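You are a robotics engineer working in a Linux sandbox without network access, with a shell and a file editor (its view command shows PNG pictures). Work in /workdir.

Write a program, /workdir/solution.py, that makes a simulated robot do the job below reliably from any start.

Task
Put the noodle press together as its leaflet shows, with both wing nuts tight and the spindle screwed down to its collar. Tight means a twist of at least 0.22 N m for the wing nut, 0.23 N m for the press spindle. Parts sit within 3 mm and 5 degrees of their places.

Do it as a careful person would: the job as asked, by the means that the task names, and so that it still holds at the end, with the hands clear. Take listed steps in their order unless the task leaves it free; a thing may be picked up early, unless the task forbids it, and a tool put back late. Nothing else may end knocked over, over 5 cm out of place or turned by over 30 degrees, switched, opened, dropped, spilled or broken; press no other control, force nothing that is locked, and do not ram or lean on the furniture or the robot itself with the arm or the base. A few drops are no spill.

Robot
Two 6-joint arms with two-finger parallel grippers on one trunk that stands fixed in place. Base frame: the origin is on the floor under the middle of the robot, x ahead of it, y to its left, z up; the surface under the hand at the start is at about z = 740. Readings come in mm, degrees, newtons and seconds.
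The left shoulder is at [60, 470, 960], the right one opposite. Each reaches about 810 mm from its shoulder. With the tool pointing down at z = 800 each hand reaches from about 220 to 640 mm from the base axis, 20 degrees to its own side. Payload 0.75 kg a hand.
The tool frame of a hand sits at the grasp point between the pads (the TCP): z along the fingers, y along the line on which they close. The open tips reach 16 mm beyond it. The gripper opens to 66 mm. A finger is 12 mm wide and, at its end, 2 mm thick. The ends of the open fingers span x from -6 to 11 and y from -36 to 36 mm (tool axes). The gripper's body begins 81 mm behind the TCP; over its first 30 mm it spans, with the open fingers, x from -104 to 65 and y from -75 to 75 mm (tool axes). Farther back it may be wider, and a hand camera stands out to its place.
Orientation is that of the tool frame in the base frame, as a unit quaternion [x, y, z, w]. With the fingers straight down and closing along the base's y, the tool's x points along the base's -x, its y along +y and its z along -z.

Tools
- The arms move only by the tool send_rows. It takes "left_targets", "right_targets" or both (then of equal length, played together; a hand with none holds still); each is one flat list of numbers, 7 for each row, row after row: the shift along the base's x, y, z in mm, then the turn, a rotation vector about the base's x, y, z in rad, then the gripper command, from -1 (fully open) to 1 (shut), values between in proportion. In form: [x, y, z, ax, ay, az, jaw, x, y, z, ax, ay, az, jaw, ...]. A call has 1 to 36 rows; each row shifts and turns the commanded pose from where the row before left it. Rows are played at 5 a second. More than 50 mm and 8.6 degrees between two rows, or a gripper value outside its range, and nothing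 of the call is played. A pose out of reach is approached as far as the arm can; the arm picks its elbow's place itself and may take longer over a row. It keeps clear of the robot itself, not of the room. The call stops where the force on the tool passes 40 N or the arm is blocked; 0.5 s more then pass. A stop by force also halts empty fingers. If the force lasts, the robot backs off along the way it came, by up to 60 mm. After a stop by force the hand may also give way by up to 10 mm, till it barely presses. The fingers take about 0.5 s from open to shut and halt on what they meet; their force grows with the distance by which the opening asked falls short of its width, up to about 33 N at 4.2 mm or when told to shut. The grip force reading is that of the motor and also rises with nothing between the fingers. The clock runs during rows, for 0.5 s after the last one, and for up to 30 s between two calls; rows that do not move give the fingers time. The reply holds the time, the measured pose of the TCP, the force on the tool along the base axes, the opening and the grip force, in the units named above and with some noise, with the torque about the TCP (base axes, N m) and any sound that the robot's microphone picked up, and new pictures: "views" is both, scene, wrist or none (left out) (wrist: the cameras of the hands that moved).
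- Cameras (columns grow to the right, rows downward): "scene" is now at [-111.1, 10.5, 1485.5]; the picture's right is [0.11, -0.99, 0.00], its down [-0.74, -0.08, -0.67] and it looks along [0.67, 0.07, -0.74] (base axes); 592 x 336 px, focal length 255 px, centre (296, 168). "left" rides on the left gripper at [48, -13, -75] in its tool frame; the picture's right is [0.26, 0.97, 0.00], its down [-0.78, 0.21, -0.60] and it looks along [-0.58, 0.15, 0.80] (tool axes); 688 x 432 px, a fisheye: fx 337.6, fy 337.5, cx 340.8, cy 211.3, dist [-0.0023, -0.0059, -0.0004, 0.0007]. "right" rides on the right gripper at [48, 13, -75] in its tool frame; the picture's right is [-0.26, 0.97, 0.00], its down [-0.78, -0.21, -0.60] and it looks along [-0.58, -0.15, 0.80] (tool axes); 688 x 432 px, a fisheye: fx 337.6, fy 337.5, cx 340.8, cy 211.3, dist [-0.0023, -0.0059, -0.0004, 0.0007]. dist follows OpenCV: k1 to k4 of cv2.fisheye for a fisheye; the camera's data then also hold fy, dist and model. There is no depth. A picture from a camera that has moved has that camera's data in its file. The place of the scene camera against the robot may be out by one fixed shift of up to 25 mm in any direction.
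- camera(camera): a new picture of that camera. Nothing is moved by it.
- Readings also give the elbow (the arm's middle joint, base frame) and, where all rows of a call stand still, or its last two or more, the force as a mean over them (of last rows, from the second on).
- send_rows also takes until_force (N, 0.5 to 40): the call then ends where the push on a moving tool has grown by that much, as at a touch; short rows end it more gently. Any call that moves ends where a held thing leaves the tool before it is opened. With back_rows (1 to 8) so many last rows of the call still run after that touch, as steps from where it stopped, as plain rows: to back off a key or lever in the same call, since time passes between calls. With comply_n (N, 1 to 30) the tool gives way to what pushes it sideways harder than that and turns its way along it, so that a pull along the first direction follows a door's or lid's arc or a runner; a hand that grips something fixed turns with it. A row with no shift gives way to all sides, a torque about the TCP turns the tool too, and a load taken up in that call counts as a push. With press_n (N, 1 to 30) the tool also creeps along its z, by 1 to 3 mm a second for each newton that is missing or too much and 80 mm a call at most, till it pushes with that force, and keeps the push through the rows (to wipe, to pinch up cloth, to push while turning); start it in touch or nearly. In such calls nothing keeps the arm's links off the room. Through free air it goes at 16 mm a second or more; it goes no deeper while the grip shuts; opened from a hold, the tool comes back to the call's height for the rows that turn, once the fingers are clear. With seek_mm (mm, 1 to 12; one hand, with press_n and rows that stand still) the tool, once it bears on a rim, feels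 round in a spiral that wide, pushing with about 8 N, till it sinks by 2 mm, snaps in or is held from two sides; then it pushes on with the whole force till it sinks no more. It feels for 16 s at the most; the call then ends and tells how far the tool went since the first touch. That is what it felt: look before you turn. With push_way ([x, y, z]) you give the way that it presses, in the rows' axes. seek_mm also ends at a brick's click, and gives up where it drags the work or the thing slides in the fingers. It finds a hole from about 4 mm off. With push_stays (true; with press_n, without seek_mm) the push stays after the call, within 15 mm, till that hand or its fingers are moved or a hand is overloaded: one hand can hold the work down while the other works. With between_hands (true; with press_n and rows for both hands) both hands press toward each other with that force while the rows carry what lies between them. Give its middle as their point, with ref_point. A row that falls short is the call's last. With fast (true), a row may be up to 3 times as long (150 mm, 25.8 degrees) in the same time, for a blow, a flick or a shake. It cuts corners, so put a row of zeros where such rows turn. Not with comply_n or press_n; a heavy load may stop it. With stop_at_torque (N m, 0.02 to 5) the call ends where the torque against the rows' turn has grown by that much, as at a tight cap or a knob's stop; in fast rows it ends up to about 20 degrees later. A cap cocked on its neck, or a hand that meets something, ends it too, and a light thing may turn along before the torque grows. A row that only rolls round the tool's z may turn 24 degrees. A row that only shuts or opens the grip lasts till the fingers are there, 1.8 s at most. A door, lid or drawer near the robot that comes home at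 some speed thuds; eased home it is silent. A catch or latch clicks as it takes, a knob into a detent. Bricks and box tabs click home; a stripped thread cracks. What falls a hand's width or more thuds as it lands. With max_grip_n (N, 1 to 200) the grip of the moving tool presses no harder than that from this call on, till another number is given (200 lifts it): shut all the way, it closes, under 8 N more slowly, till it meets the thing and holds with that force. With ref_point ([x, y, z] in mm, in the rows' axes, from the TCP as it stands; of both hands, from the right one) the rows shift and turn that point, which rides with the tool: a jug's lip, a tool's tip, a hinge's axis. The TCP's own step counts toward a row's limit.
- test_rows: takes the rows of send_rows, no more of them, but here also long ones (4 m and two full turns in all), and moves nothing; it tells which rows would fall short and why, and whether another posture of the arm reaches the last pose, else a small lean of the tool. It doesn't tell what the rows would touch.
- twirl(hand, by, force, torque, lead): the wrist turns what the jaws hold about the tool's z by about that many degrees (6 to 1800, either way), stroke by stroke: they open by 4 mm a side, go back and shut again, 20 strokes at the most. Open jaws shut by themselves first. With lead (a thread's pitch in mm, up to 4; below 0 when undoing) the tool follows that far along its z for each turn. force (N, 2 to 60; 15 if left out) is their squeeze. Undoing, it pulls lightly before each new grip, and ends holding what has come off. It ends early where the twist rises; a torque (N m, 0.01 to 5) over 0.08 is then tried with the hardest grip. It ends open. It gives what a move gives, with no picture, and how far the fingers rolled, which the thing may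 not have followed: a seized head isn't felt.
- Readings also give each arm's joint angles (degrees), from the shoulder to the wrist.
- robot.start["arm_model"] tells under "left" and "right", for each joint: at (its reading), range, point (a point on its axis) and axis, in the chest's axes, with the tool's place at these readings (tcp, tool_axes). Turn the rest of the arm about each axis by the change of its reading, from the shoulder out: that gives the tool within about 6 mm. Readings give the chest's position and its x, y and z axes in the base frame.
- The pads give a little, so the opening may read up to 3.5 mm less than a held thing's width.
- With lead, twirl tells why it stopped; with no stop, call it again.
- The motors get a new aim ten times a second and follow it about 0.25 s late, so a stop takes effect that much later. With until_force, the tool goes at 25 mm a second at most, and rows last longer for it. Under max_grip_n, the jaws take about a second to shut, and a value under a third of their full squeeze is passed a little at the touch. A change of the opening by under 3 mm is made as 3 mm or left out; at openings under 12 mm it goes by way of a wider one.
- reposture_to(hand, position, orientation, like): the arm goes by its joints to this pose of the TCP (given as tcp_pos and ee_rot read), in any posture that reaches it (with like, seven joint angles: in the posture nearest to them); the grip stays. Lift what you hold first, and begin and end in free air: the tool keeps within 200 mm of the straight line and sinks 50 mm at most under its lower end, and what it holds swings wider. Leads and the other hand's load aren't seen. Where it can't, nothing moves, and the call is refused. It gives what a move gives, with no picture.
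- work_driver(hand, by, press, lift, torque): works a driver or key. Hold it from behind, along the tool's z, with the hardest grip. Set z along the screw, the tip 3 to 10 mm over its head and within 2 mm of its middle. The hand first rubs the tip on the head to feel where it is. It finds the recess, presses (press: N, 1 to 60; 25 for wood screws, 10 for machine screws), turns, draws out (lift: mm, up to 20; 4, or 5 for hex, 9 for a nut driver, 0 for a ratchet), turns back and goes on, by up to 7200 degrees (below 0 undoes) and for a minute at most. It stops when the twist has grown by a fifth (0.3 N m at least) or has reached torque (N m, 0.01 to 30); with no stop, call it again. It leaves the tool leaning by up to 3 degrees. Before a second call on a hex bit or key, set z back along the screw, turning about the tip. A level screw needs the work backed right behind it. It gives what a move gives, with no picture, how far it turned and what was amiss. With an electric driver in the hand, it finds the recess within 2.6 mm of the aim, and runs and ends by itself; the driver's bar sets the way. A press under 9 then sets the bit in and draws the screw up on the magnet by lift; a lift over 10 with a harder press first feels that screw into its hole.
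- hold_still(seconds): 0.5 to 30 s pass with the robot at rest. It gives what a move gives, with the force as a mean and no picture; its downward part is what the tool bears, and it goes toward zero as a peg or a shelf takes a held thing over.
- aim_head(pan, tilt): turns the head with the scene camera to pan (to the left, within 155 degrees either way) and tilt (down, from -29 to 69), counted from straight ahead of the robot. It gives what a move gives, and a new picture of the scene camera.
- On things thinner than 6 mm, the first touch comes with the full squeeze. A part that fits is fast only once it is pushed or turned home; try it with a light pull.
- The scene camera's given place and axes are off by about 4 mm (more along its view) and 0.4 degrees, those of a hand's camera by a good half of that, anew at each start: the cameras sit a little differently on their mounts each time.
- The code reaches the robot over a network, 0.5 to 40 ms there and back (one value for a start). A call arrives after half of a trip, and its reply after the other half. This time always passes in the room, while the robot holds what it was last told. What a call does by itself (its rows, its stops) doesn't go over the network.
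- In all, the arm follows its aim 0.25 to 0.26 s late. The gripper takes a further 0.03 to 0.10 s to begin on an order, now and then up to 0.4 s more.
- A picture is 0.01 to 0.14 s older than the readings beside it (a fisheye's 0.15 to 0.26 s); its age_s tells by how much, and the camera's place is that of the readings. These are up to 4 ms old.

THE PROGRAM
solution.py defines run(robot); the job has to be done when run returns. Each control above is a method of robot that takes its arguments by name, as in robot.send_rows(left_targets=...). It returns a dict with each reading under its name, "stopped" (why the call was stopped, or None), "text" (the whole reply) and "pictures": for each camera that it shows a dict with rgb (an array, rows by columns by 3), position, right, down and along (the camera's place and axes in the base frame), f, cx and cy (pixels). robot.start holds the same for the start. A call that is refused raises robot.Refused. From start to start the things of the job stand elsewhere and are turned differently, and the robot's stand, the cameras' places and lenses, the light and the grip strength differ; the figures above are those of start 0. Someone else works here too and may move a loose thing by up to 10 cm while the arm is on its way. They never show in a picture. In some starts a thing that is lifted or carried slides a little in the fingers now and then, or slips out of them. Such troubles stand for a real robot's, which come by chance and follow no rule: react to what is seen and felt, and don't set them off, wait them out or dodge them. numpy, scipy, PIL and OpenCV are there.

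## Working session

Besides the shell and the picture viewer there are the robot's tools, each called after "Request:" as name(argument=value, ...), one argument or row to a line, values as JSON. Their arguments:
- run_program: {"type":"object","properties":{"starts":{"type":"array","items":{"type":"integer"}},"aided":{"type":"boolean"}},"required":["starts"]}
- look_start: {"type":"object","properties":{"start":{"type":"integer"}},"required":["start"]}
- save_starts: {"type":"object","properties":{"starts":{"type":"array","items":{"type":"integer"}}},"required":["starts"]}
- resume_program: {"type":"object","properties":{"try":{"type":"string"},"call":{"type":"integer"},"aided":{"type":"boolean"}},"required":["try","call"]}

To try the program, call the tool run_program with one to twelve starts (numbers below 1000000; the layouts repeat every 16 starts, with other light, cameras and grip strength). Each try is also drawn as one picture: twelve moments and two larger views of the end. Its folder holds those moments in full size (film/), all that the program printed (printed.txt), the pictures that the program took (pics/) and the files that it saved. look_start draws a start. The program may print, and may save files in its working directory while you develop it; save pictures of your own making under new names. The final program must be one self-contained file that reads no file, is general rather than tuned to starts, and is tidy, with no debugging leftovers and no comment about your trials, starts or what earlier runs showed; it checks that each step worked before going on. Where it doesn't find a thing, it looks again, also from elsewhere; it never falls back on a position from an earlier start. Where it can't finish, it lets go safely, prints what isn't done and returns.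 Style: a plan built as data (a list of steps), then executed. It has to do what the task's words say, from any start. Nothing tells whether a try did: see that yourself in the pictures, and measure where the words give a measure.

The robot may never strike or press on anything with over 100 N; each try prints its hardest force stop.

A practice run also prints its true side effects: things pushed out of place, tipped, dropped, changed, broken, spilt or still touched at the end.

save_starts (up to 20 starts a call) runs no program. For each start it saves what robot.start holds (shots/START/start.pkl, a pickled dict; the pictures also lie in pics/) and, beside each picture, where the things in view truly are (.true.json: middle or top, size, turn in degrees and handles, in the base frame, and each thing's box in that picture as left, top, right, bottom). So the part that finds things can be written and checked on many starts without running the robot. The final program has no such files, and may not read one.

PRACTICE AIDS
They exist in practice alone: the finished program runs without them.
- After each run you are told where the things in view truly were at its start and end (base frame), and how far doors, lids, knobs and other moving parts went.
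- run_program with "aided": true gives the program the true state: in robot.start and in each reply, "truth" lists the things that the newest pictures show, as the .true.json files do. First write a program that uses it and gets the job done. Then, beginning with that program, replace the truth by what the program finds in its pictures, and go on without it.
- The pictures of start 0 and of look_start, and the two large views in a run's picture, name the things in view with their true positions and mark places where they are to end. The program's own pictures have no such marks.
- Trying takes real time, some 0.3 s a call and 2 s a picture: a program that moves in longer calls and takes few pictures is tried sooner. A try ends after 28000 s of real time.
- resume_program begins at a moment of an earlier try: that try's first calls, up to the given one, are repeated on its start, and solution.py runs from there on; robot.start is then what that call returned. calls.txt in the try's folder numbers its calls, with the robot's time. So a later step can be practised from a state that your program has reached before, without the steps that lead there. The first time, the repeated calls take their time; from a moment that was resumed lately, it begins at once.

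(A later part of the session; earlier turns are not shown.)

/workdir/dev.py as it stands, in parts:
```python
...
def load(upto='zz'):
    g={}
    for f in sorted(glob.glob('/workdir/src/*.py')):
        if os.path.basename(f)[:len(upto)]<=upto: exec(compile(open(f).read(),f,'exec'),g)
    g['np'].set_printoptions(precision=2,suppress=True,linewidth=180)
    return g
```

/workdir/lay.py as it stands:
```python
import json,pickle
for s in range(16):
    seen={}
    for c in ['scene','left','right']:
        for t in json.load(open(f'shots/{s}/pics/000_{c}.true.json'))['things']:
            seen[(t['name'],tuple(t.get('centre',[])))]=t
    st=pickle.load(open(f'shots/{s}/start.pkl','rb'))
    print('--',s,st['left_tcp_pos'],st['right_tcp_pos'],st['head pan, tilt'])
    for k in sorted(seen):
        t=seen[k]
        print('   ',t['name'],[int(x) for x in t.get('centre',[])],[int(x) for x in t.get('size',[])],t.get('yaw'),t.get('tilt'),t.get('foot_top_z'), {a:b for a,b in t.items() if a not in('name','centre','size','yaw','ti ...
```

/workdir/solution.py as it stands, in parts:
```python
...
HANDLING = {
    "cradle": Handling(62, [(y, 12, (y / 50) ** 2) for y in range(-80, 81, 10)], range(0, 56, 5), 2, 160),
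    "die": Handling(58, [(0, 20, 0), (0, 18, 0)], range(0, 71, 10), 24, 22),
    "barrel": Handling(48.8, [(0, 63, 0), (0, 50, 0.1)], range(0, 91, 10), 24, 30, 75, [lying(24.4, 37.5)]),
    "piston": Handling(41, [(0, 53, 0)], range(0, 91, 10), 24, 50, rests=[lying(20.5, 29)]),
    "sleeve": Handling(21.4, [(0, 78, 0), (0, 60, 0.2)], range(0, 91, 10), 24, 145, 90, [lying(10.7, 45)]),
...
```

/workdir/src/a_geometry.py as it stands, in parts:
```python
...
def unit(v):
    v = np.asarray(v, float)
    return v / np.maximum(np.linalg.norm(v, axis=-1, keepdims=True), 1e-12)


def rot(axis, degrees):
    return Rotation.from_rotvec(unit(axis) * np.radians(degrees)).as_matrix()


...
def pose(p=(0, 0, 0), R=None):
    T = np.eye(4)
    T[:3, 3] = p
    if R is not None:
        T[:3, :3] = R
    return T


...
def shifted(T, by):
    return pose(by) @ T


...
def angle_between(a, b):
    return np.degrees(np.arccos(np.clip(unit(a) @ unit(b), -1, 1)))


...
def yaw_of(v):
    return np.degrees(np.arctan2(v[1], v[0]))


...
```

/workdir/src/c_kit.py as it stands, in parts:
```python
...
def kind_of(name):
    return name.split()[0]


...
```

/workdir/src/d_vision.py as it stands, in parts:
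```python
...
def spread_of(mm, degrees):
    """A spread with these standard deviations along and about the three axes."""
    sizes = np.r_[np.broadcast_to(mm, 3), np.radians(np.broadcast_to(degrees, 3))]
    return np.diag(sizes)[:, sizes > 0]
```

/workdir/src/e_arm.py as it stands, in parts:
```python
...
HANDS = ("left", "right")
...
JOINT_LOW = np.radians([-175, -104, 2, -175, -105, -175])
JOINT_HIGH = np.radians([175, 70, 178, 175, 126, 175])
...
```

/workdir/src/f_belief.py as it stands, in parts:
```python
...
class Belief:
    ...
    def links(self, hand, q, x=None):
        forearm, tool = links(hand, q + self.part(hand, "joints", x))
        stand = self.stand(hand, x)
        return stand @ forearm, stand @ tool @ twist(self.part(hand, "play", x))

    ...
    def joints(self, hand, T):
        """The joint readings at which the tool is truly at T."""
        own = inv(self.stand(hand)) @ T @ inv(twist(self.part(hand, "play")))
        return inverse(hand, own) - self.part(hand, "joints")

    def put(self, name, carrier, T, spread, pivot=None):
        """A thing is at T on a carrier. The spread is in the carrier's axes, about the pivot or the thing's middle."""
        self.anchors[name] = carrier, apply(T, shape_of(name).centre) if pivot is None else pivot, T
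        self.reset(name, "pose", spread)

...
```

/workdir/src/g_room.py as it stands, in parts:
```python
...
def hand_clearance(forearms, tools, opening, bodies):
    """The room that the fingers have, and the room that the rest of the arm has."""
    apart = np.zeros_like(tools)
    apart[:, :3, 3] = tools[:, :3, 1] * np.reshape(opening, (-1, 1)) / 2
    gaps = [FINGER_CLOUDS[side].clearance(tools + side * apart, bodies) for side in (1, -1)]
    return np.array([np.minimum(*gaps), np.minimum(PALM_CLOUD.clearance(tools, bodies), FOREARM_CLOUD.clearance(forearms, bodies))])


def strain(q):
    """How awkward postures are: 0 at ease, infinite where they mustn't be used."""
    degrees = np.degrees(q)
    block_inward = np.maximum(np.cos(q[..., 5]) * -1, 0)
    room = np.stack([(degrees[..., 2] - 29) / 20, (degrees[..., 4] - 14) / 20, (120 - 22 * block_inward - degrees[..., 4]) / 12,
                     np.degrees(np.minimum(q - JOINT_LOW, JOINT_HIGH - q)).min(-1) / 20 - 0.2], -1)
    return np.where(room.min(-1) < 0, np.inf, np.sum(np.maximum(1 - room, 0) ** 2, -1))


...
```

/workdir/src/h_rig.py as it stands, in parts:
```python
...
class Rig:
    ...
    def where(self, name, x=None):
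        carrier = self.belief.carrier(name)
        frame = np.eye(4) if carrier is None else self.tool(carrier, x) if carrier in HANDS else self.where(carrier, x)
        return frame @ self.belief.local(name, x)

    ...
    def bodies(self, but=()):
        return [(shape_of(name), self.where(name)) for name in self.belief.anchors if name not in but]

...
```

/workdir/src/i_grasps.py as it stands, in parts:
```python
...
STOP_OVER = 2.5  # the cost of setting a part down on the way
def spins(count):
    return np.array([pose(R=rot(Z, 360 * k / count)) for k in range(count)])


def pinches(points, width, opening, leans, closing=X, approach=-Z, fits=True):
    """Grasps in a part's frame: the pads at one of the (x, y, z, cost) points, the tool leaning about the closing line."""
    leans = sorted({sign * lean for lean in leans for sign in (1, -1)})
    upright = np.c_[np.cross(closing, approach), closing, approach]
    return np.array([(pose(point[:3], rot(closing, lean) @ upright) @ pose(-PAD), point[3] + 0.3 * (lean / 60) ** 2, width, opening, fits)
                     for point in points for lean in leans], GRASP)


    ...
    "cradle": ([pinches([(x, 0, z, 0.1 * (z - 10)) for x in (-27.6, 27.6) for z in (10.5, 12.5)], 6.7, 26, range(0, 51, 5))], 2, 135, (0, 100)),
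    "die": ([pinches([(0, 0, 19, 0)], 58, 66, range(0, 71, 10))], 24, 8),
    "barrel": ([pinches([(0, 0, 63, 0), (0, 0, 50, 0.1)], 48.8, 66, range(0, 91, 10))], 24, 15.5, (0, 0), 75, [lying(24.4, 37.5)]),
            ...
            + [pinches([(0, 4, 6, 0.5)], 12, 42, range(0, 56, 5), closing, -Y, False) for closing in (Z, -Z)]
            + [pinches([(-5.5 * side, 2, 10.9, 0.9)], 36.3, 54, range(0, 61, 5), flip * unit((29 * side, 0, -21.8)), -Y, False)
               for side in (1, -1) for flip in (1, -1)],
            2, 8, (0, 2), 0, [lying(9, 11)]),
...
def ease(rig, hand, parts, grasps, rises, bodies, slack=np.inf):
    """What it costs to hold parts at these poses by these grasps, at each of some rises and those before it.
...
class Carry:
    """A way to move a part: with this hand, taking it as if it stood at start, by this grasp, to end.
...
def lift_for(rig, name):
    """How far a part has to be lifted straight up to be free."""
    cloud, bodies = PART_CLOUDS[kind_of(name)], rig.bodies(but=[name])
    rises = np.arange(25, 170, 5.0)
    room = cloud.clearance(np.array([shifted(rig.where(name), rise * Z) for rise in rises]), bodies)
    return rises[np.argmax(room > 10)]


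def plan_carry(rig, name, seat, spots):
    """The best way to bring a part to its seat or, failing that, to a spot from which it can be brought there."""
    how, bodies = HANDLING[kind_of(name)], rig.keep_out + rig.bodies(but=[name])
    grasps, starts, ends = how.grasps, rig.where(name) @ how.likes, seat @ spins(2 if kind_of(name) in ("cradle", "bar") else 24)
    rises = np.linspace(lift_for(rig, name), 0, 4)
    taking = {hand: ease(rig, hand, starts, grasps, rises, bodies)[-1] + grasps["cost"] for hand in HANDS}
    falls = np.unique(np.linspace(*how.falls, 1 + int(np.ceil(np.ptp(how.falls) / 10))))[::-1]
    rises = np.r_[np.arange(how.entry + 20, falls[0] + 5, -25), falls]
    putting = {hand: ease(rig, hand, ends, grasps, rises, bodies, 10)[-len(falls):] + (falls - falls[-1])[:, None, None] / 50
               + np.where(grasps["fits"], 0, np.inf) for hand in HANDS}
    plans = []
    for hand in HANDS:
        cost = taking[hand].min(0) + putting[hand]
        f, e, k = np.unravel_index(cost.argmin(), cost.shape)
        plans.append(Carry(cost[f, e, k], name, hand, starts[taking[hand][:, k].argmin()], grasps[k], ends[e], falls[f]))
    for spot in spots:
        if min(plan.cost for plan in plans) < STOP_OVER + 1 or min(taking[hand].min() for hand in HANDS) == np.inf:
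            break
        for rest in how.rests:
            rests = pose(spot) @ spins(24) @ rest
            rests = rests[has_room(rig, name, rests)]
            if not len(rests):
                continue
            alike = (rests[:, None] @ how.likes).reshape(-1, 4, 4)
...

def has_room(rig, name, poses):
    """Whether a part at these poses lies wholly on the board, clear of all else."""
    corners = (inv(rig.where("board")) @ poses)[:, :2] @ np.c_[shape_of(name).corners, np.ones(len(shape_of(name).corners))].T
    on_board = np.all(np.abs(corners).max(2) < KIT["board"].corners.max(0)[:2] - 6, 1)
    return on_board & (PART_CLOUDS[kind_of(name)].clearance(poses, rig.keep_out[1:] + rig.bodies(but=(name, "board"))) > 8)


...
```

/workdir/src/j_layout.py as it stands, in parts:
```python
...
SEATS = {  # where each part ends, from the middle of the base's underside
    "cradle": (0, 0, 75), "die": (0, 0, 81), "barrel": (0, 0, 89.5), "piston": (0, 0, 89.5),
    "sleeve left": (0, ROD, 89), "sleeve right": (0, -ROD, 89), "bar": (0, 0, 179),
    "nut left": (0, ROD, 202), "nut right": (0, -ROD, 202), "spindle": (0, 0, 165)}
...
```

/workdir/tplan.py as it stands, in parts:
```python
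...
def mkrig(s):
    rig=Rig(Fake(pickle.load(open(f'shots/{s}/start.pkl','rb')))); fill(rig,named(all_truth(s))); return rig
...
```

```bash
cd /workdir && python3 tplan.py sleeve,spindle | cut -c1-260
```

```text
0 [457  40] | sleeve left r 0.7 fall10 pt[ 0  0 76] w21 take 60/-180 put 60/-150 | sleeve right r 0.2 fall0 pt[ 0  0 76] w21 take 30/135 put 30/-120 | spindle r 0.5 fall0 pt[ 0  0 73] w16 take 55/180 put 55/-90
1 [357  90] | sleeve left l 0.5 fall0 pt[ 0  0 76] w21 take 40/150 put 40/60 | sleeve right r 0.2 fall0 pt[ 0  0 76] w21 take 30/105 put 30/-105 | spindle r 0.3 fall0 pt[ 0  0 73] w16 take 35/180 put 35/-120
2 [457  40] | sleeve left r 0.7 fall10 pt[ 0  0 76] w21 take 60/-180 put 60/-150 | sleeve right r 0.2 fall0 pt[ 0  0 76] w21 take 30/135 put 30/-120 | spindle r 0.5 fall0 pt[ 0  0 73] w16 take 55/180 put 55/-90
3 [407 -10] | sleeve left r 0.3 fall0 pt[ 0  0 76] w21 take 40/150 put 40/-105 | sleeve right r 0.1 fall0 pt[ 0  0 76] w21 take 10/60 put 10/-135 | spindle r 0.2 fall0 pt[ 0  0 73] w16 take 20/180 put 20/-120
4 [407  40] | sleeve left r 0.5 fall0 pt[ 0  0 76] w21 take 50/165 put 50/-135 | sleeve right r 0.2 fall0 pt[ 0  0 76] w21 take 20/90 put 20/-135 | spindle r 0.4 fall0 pt[ 0  0 73] w16 take 55/180 put 55/-90
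5 [ 407 -110] | sleeve left r 0.2 fall0 pt[ 0  0 76] w21 take 20/60 put 20/-120 | sleeve right r 0.1 fall0 pt[ 0  0 76] w21 take 0/-180 put 0/-180 | spindle r 0.1 fall0 pt[ 0  0 73] w16 take 5/-0 put 5/-75
6 [507 -60] | sleeve left r 0.3 fall0 pt[ 0  0 76] w21 take 50/165 put 50/-165 | sleeve right r 0.2 fall0 pt[ 0  0 76] w21 take 20/120 put 20/-150 | spindle r 0.4 fall0 pt[ 0  0 73] w16 take 25/180 put 25/-135
7 [507 -10] | sleeve left r 0.6 fall0 pt[ 0  0 76] w21 take 70/-180 put 70/-165 | sleeve right r 0.2 fall0 pt[ 0  0 76] w21 take 30/135 put 30/-120 | spindle r 0.7 fall0 pt[ 0  0 73] w16 take 35/180 put 35/-135
8 [ 407 -110] | sleeve left r 0.2 fall0 pt[ 0  0 76] w21 take 20/60 put 20/-120 | sleeve right r 0.1 fall0 pt[ 0  0 76] w21 take 0/-180 put 0/-180 | spindle r 0.1 fall0 pt[ 0  0 73] w16 take 5/-0 put 5/-75
9 [457 -60] | sleeve left r 0.3 fall0 pt[ 0  0 76] w21 take 40/150 put 40/-150 | sleeve right r 0.2 fall0 pt[ 0  0 76] w21 take 10/60 put 10/-135 | spindle r 0.2 fall0 pt[ 0  0 73] w16 take 20/180 put 20/-135
10 [507 -60] | sleeve left r 0.3 fall0 pt[ 0  0 76] w21 take 50/165 put 50/-165 | sleeve right r 0.2 fall0 pt[ 0  0 76] w21 take 20/120 put 20/-150 | spindle r 0.4 fall0 pt[ 0  0 73] w16 take 25/180 put 25/-135
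11 [457  90] | sleeve left r 1.6 fall20 pt[ 0  0 76] w21 take 80/-180 put 80/-150 | sleeve right r 0.3 fall0 pt[ 0  0 76] w21 take 40/150 put 40/-150 | spindle r 0.4 fall0 pt[ 0  0 73] w16 take 55/180 put 55/-150
12 [407 -10] | sleeve left r 0.3 fall0 pt[ 0  0 76] w21 take 40/150 put 40/-105 | sleeve right r 0.1 fall0 pt[ 0  0 76] w21 take 10/60 put 10/-135 | spindle r 0.2 fall0 pt[ 0  0 73] w16 take 20/180 put 20/-120
13 [507  90] | sleeve left r 2.9 VIA[372  50 752] pt[ 0  0 76] w21 take 30/-120 put 30/-150 | > l 0.2 fall0 pt[ 0  0 76] w21 take 20/45 put 20/180 | sleeve right r 0.3 fall0 pt[ 0  0 76] w21 take 50/165 put 50/-105 | spindle r 0.6 fall0 pt[ 0  0 73] w16 take 5
14 [507 -10] | sleeve left r 0.6 fall0 pt[ 0  0 76] w21 take 70/-180 put 70/-165 | sleeve right r 0.2 fall0 pt[ 0  0 76] w21 take 30/135 put 30/-120 | spindle r 0.7 fall0 pt[ 0  0 73] w16 take 35/180 put 35/-135
15 [407  40] | sleeve left r 0.5 fall0 pt[ 0  0 76] w21 take 50/165 put 50/-135 | sleeve right r 0.2 fall0 pt[ 0  0 76] w21 take 20/90 put 20/-135 | spindle r 0.4 fall0 pt[ 0  0 73] w16 take 55/180 put 55/-90
```

```bash
cd /workdir && cat > why.py <<'E'
from tplan import *
s=int(sys.argv[1]); name=sys.argv[2]; h=sys.argv[3]; rig=mkrig(s); base=rig.where('base')
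for n,seat in SEATS.items():
    if n==name: break
    rig.belief.put(n,None,base@pose(seat),spread_of(1,1))
how=HANDLING[kind_of(name)]; tools=((rig.where(name)@how.likes)[:,None]@how.grasps['tool']).reshape(-1,4,4); q=rig.belief.joints(h,tools); st=strain(q)
names=['table','deck','leaflet','heap','m1','m2']+[n for n in rig.belief.anchors if n!=name]; B=rig.keep_out+rig.bodies([name]); op=np.tile(how.grasps['opening'],len(how.likes)); W=np.tile(how.grasps['width'],len(how.likes))
ok=np.flatnonzero(np.isfinite(st)&(tools[:,2,2]<-0.1)); print(len(ok),'reachable, lift',lift_for(rig,name))
R=np.array([hand_clearance(*rig.belief.links(h,q[ok]),op[ok],[b]) for b in B])
for k in np.argsort(-R.min((0,1)))[:int(sys.argv[4])]:
    i=ok[k]; print('w%.0f tilt %.0f az %.0f'%(W[i],angle_between(tools[i][:3,2],-Z),yaw_of(-tools[i][:3,2])),np.degrees(q[i]).round(),'st %.1f'%st[i],'fing',names[R[:,0,k].argmin()],R[:,0,k].min().round(1),'palm',names[R[:,1,k].argmin()],R[:,1,k].min().round(1),strain(rig.belief.joints(h,shifted(tools[i],25*Z))).round(1))
E
python3 why.py 10 die left 8;  python3 why.py 2 'nut left' right 8
```

```text
0 reachable, lift 25.0
65 reachable, lift 25.0
w36 tilt 40 az -124 [ 37.  62.  53.  26.  29. 142.] st 0.7 fing board -0.5 palm cradle -5.4 0.5
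w36 tilt 45 az -124 [ 37.  61.  57.  37.  23. -49.] st 0.9 fing board -0.3 palm cradle -5.5 0.6
w36 tilt 50 az -124 [ 36.  60.  62.  58.  18. -70.] st 1.2 fing board -0.1 palm cradle -5.7 0.9
w36 tilt 35 az -124 [ 37.  64.  46.  18.  37. 150.] st 0.9 fing board -0.6 palm cradle -5.8 0.6
w36 tilt 40 az -124 [ 37.  63.  51.  24.  30. -36.] st 0.7 fing board -0.5 palm cradle -6.3 0.5
w36 tilt 45 az -124 [ 36.  61.  59.  40.  22. 128.] st 0.9 fing board -0.3 palm stand -6.4 0.6
w36 tilt 55 az -124 [ 36.  60.  66.  86.  16. -98.] st 1.3 fing base -2.8 palm cradle -6.8 1.0
w36 tilt 60 az -124 [  35.   60.   68.  111.   19. -123.] st 1.1 fing base -7.3 palm cradle -6.1 0.9
```

```bash
cd /workdir && cat > t9.py <<'E'
from tplan import *
rig=mkrig(10); name='die'; print(rig.where(name)); how=HANDLING['die']; tools=((rig.where(name)@how.likes)[:,None]@how.grasps['tool']).reshape(-1,4,4); q=np.degrees(rig.belief.joints('left',tools))
for i in np.argsort(-q[:,2])[:60:3]: print(angle_between(tools[i][:3,2],-Z).round(),yaw_of(-tools[i][:3,2]).round(),q[i].round())
E
python3 t9.py
```

```text
[[  0.47  -0.88   0.   633.  ]
 [  0.88   0.47   0.     8.  ]
 [  0.     0.     1.   752.  ]
 [  0.     0.     0.     1.  ]]
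70.0 137.0 [ -37.   68.   59. -162.   18.  -15.]
70.0 152.0 [ -43.   68.   57.  135.   20. -142.]
60.0 152.0 [-42.  67.  53.  87.  12.  86.]
70.0 122.0 [ -32.   70.   52. -112.   26.  123.]
50.0 137.0 [ -38.   67.   46.  -14.   17. -163.]
50.0 152.0 [-42.  68.  44.  30.  21. 142.]
50.0 152.0 [-42.  69.  41.  28.  23. -35.]
50.0 122.0 [-34.  72.  35. -38.  31.  50.]
50.0 167.0 [-46.  75.  30.  42.  38. 122.]
50.0 167.0 [-45.  77.  26.  40.  40. -55.]
40.0 137.0 [-38.  81.  11.  -4.  48.   7.]
10.0 137.0 [-39.  77.  11.  -1.  81.   4.]
20.0 -43.0 [-39.  78.  11.   1. 110.   4.]
40.0 -58.0 [-42.  81.  11.  13. 126.  20.]
70.0 -58.0 [-43.  86.  11.  28. 149.  30.]
20.0 122.0 [-37.  78.  11.  -7.  72.  22.]
10.0 -58.0 [-40.  78.  11.   3. 101.  18.]
30.0 -73.0 [-43.  80.  11.  16. 115.  33.]
60.0 -73.0 [-45.  84.  11.  35. 136.  41.]
60.0 -13.0 [-34.  84.  11. -28. 139. -33.]
```

```bash
cd /workdir && python3 - <<'E'
import pickle
st=pickle.load(open('shots/10/start.pkl','rb'))
print(st.keys())
m=st['arm_model']['left']; print(m.keys() if isinstance(m,dict) else m)
for k,v in m.items(): print(k,v)
print([j['range'] for j in st['arm_model']['right']['joints']])
E
```

```text
dict_keys(['stopped', 'text', 'clock', 'left_tcp_pos', 'left_ee_rot', 'left_contact_force', 'left_wrist_torque', 'left_gripper_width', 'left_grasp_force', 'left_joint angles', 'left_elbow', 'right_tcp_pos', 'right_ee_rot', 'right_contact_force', 'right_wrist_torque', 'right_gripper_width', 'right_grasp_force', 'right_joint angles', 'right_elbow', 'chest position', 'chest axes', 'head pan, tilt', 'pictures', 'arm_model'])
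dict_keys(['at', 'range', 'point', 'axis', 'slides', 'tcp', 'tool_axes'])
at [59.8, 10.13, 0.0, 75.67, 0.04, 95.51, 59.5]
range [[-175.0, 175.0], [-104.0, 70.0], [0.0, 0.0], [2.0, 178.0], [-175.0, 175.0], [-105.0, 126.0], [-175.0, 175.0]]
point [[60.0, 470.0, -48.0], [60.0, 470.0, 0.0], [60.0, 470.0, 0.0], [116.0, 373.7, 284.9], [216.3, 201.3, 299.5], [266.5, 115.1, 306.8], [265.2, 117.2, 202.1]]
axis [[0.0, 0.0, -1.0], [0.8643, 0.5029, 0.0], [0.0, 0.0, 0.0], [0.8643, 0.5029, 0.0], [-0.5016, 0.862, -0.0733], [0.8643, 0.5029, -0.0006], [0.012, -0.0194, 0.9997]]
slides [False, False, False, False, False, False, False]
tcp [264.2, 119.0, 107.1]
tool_axes [[-0.9999, 0.0045, 0.0113], [0.0047, 0.9998, 0.0194], [-0.0112, 0.0194, -0.9997]]Traceback (most recent call last):
  File "<stdin>", line 6, in <module>
KeyError: 'joints'
```

```bash
cd /workdir && python3 - <<'E'
s=open('src/g_room.py').read()
s=s.replace('''np.degrees(np.minimum(q - JOINT_LOW, JOINT_HIGH - q)).min(-1) / 20 - 0.2], -1)''','''(np.degrees(np.minimum(q - JOINT_LOW, JOINT_HIGH - q)) / [20, 6, 20, 20, 20, 20]).min(-1) - 0.15], -1)''')
open('src/g_room.py','w').write(s)
s=open('src/i_grasps.py').read()
a=s.index('    for spot in spots:'); b=s.index('def has_room')
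s=s[:a]+'''    takes = {hand: cheapest(taking[hand].min(0)) for hand in HANDS}
    onward_costs = {hand: putting[hand].min((0, 1)) + grasps["cost"] for hand in HANDS}
    puts = {hand: cheapest(onward_costs[hand]) for hand in HANDS}
    for spot in spots:
        if min(plan.cost for plan in plans) < STOP_OVER + 1 or not any(map(len, takes.values())):
            break
        for rest in how.rests:
            rests = pose(spot) @ spins(1 if how.turns > 2 and rest is how.rests[0] else 24) @ rest
            rests = rests[has_room(rig, name, rests)]
            if not len(rests):
                continue

            def there(hand, chosen):
                alike = (rests[:, None] @ how.likes).reshape(-1, 4, 4)
                return ease(rig, hand, alike, grasps[chosen], (50, 0), bodies)[-1].reshape(len(rests), len(how.likes), -1)

            onward = np.min([(there(hand, puts[hand]) + onward_costs[hand][puts[hand]]).min((1, 2), initial=np.inf) for hand in HANDS], 0)
            for hand in filter(lambda hand: len(takes[hand]), HANDS):
                cost = there(hand, takes[hand]) + taking[hand].min(0)[takes[hand]] + onward[:, None, None] + STOP_OVER
                r, s, k = np.unravel_index(cost.argmin(), cost.shape)
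                best = takes[hand][k]
                plans.append(Carry(cost[r, s, k], name, hand, starts[taking[hand][:, best].argmin()], grasps[best], rests[r] @ how.likes[s]))
    return min(plans, key=lambda plan: plan.cost)


def cheapest(costs, most=24):
    order = np.argsort(costs)[:most]
    return order[np.isfinite(costs[order])]


'''+s[b:]
s=s.replace("pinches([(-5.5 * side, 2, 10.9, 0.9)], 36.3, 54, range(0, 61, 5), flip * unit((29 * side, 0, -21.8)), -Y, False)\n               for side in (1, -1) for flip in (1, -1)]",
"pinches([(-5.5 * side, 3, 10.9, 0.9 + abs(angle - 37) / 20)], 36.3, 54, range(0, 61, 5), flip * side * rot(Y, side * angle) @ X, -Y, False)\n               for side in (1, -1) for flip in (1, -1) for angle in (27, 37, 47)]")
s=s.replace("rises = np.linspace(lift_for(rig, name), 0, 4)","rises = np.linspace(max(lift_for(rig, name), 55), 0, 4)")
s=s.replace('''rig.where(name) @ how.likes, seat @ spins(2 if kind_of(name) in ("cradle", "bar") else 24)''','''rig.where(name) @ how.likes, seat @ spins(2 if kind_of(name) in ("cradle", "bar") else 24)''')
open('src/i_grasps.py','w').write(s)
E
python3 tplan.py die,nut 2 7 10 4 6 13
```

```text
2 [457  40] | die l 0.8 fall0 pt[ 0  0 19] w58 take 10/129 put 10/120 | nut left r 7.0 VIA[ 328 -150  761] pt[-6  3 11] w36 take 45/-114 put 45/167 | > r 1.3 fall0 pt[ 0  3 16] w40 take 40/120 put 50/-135 | nut right r 1.8 fall0 pt[ 0 -3 16] w40 take 25/-6 put 65/-90
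7 [507 -10] | die l 1.9 fall0 pt[ 0  0 19] w58 take 50/167 put 50/180 | nut left r 6.2 VIA[372 -79 761] pt[-6  3 11] w36 take 40/-148 put 40/127 | > r 1.3 fall0 pt[ 0 -3 16] w40 take 45/-90 put 45/-150 | nut right r 1.7 fall0 pt[ 0 -3 16] w40 take 10/-65 put 80/-120
10 [507 -60] | die l inf fall0 pt[ 0  0 19] w58 take 70/152 put 70/90 | nut left r 1.2 fall0 pt[ 0 -3 16] w40 take 55/-166 put 35/-150 | nut right r 1.3 fall0 pt[ 0  3 16] w40 take 40/31 put 50/-75
4 [407  40] | die l 0.5 fall0 pt[ 0  0 19] w58 take 0/-180 put 0/-180 | nut left r 1.6 fall0 pt[ 0  3 16] w40 take 25/-75 put 65/-165 | nut right l inf fall2 pt[ 0 -3 16] w40 take 60/-31 put 150/90
6 [507 -60] | die l 3.6 VIA[387   0 752] pt[ 0  0 19] w58 take 20/176 put 20/-165 | > r 0.9 fall0 pt[ 0  0 19] w58 take 50/180 put 50/180 | nut left r 4.8 VIA[ 383 -160  761] pt[0 4 6] w12 take 15/172 put 15/-90 | > r 1.2 fall0 pt[ 0 -3 16] w40 take 50/180 put 40/-150
13 [507  90] | die l 0.8 fall0 pt[ 0  0 19] w58 take 10/139 put 10/120 | nut left r 2.3 fall2 pt[ 0 -3 16] w40 take 10/-145 put 80/-150
```

```bash
cd /workdir && sed -i 's/puts = {hand: cheapest(onward_costs\[hand\])/puts = {hand: cheapest(onward_costs[hand], 100)/; s/pinches(\[(0, 0, 19, 0)\], 58, 66, range(0, 71, 10))/pinches([(0, 0, 19, 0)], 58, 66, range(0, 71, 5))/' src/i_grasps.py && python3 why.py 10 die left 8; python3 tplan.py die,nut 4 10
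```

```text
12 reachable, lift 25.0
w58 tilt 50 az 137 [ -38.   67.   46.  -14.   17. -163.] st 1.2 fing cradle -3.8 palm cradle -7.9 1.0
w58 tilt 50 az 152 [-42.  68.  44.  30.  21. 142.] st 1.2 fing cradle -3.2 palm cradle -8.2 0.5
w58 tilt 50 az 152 [-42.  69.  41.  28.  23. -35.] st 1.4 fing cradle -1.8 palm cradle -8.6 0.6
w58 tilt 50 az 137 [-38.  68.  43. -12.  19.  15.] st 1.3 fing cradle -4.7 palm cradle -8.7 0.6
w58 tilt 55 az 152 [-42.  67.  48.  47.  16. -54.] st 1.4 fing cradle -4.6 palm cradle -8.8 0.8
w58 tilt 70 az 137 [ -37.   67.   59. -161.   17.  164.] st 1.2 fing base -7.3 palm cradle -8.8 1.1
w58 tilt 65 az 152 [ -43.   67.   55.  116.   15. -122.] st 1.4 fing cradle -5.1 palm base -9.8 inf
w58 tilt 70 az 152 [ -43.   68.   57.  135.   20. -142.] st 1.2 fing base -7.3 palm base -10.8 0.6
4 [407  40] | die l 0.5 fall0 pt[ 0  0 19] w58 take 0/-180 put 0/-180 | nut left r 1.6 fall0 pt[ 0  3 16] w40 take 25/-75 put 65/-165 | nut right r 4.7 VIA[269 -89 761] pt[0 4 6] w12 take 0/-31 put 0/105 5s | > r 1.2 fall0 pt[ 0 -3 16] w40 take 50/-75 put 40/-90
10 [507 -60] | die l inf fall0 pt[ 0  0 19] w58 take 70/152 put 70/90 | nut left r 1.2 fall0 pt[ 0 -3 16] w40 take 55/-166 put 35/-150 | nut right r 1.3 fall0 pt[ 0  3 16] w40 take 40/31 put 50/-75
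```

```bash
cd /workdir && sed -i 's/    if n==name: break/    if n==name or len(sys.argv)>5: break/' why.py && python3 why.py 10 die left 6 x; python3 why.py 10 die right 4 x;  python3 why.py 2 'nut left' right 4 x; python3 lay.py | grep -i die | cut -c1-200 | head -20
```

```text
12 reachable, lift 25.0
w58 tilt 50 az 152 [-42.  69.  41.  28.  23. -35.] st 1.4 fing board 8.9 palm base -0.8 0.6
w58 tilt 50 az 137 [-38.  68.  43. -12.  19.  15.] st 1.3 fing base 3.4 palm base -3.2 0.6
w58 tilt 50 az 137 [ -38.   67.   46.  -14.   17. -163.] st 1.2 fing base 2.1 palm board -5.0 1.0
w58 tilt 50 az 152 [-42.  68.  44.  30.  21. 142.] st 1.2 fing base 6.0 palm base -7.3 0.5
w58 tilt 55 az 152 [-42.  67.  48.  47.  16. -54.] st 1.4 fing base 6.2 palm base -7.5 0.8
w58 tilt 70 az 137 [ -37.   67.   59. -161.   17.  164.] st 1.2 fing base -7.3 palm board -8.0 1.1
0 reachable, lift 25.0
96 reachable, lift 25.0
w36 tilt 45 az -114 [ 34.  64.  51.  44.  32. -63.] st 0.0 fing board 0.7 palm sleeve left 10.0 0.0
w36 tilt 45 az -124 [ 37.  61.  57.  37.  23. -49.] st 0.3 fing board 0.7 palm sleeve left 8.4 0.2
w36 tilt 40 az -134 [ 39.  61.  54.  10.  26. -14.] st 0.2 fing board 0.5 palm base 5.6 0.1
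w36 tilt 40 az -124 [ 37.  63.  51.  24.  30. -36.] st 0.0 fing board 0.5 palm base 13.9 0.0
    noodle die [558, 207, 764] [58, 58, 24] 111.0 0 [752.0, 776.0] 
    noodle die [419, 301, 764] [58, 58, 24] 91.0 0 [752.0, 776.0] 
    noodle die [578, 184, 764] [58, 58, 24] 144.0 0 [752.0, 776.0] 
    noodle die [256, -68, 764] [58, 58, 24] 1.0 0 [752.0, 776.0] 
    noodle die [281, 26, 764] [58, 58, 24] -25.0 0 [752.0, 776.0] 
    noodle die [467, 70, 764] [58, 58, 24] -90.0 0 [752.0, 776.0] 
    noodle die [638, 237, 764] [58, 58, 24] 146.0 0 [752.0, 776.0] 
    noodle die [584, 144, 764] [58, 58, 24] 167.0 0 [752.0, 776.0] 
    noodle die [537, 38, 764] [58, 58, 24] -10.0 0 [752.0, 776.0] 
    noodle die [572, -161, 764] [58, 58, 24] -166.0 0 [752.0, 776.0] 
    noodle die [633, 8, 764] [58, 58, 24] 62.0 0 [752.0, 776.0] 
    noodle die [304, 92, 764] [58, 58, 24] -161.0 0 [752.0, 776.0] 
    noodle die [539, 111, 764] [58, 58, 24] -5.0 0 [752.0, 776.0] 
    noodle die [617, 261, 764] [58, 58, 24] -11.0 0 [752.0, 776.0] 
    noodle die [326, 77, 760] [58, 58, 24] -17.0 25 [734.0, 786.0] 
    noodle die [241, 171, 764] [58, 58, 24] -30.0 0 [752.0, 776.0] 
```

```bash
cd /workdir && python3 - <<'E'
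s=open('src/i_grasps.py').read()
s=s.replace('''range(0, 71, 5))], 24, 8),''','''range(0, 71, 5)),
             pinches([(x, 0, 21, 0.8) for x in (-27, 27)], 4, 20, range(0, 56, 5), fits=False)], 24, 8),''')
open('src/i_grasps.py','w').write(s)
E
python3 why.py 10 die left 4 x; python3 why.py 10 die left 4; python3 tplan.py die 10 14 7 6 5 8
```

```text
27 reachable, lift 25.0
w4 tilt 50 az 137 [-35.  69.  41. -17.  21.  21.] st 1.5 fing board 10.9 palm barrel 14.7 0.6
w4 tilt 50 az 152 [-39.  67.  45.  26.  20. -32.] st 0.9 fing board 10.9 palm base 2.9 0.4
w4 tilt 45 az 152 [-39.  68.  41.  17.  27. 157.] st 1.0 fing board 10.7 palm base 2.5 0.3
w58 tilt 50 az 152 [-42.  69.  41.  28.  23. -35.] st 1.4 fing board 8.9 palm base -0.8 0.6
27 reachable, lift 25.0
w4 tilt 50 az 137 [-35.  69.  41. -17.  21.  21.] st 1.5 fing board 10.9 palm cradle 0.1 0.6
w4 tilt 50 az 137 [ -35.   68.   44.  -19.   19. -157.] st 1.3 fing board 11.0 palm board -3.0 0.6
w4 tilt 50 az 122 [-36.  68.  44. -40.  26.  51.] st 0.8 fing cradle -6.3 palm cradle -6.7 0.2
w4 tilt 55 az 122 [-36.  66.  49. -59.  21.  70.] st 0.7 fing cradle -6.8 palm cradle -7.2 0.4
10 [507 -60] | die l 6.7 VIA[387 -80 752] pt[27  0 21] w4 take 50/137 put 50/165 | > r 0.8 fall0 pt[ 0  0 19] w58 take 55/150 put 55/180
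14 [507 -10] | die l 0.8 fall0 pt[ 0  0 19] w58 take 46/93 put 70/165
7 [507 -10] | die l 1.9 fall0 pt[ 0  0 19] w58 take 50/167 put 50/180
6 [507 -60] | die l 3.5 VIA[387  80 752] pt[ 0  0 19] w58 take 15/131 put 15/60 | > r 0.8 fall0 pt[ 0  0 19] w58 take 55/-150 put 55/180
5 [ 407 -110] | die l 1.2 fall0 pt[ 0  0 19] w58 take 60/120 put 60/165
8 [ 407 -110] | die r 2.3 fall0 pt[ 0  0 19] w58 take 45/-130 put 45/180
```

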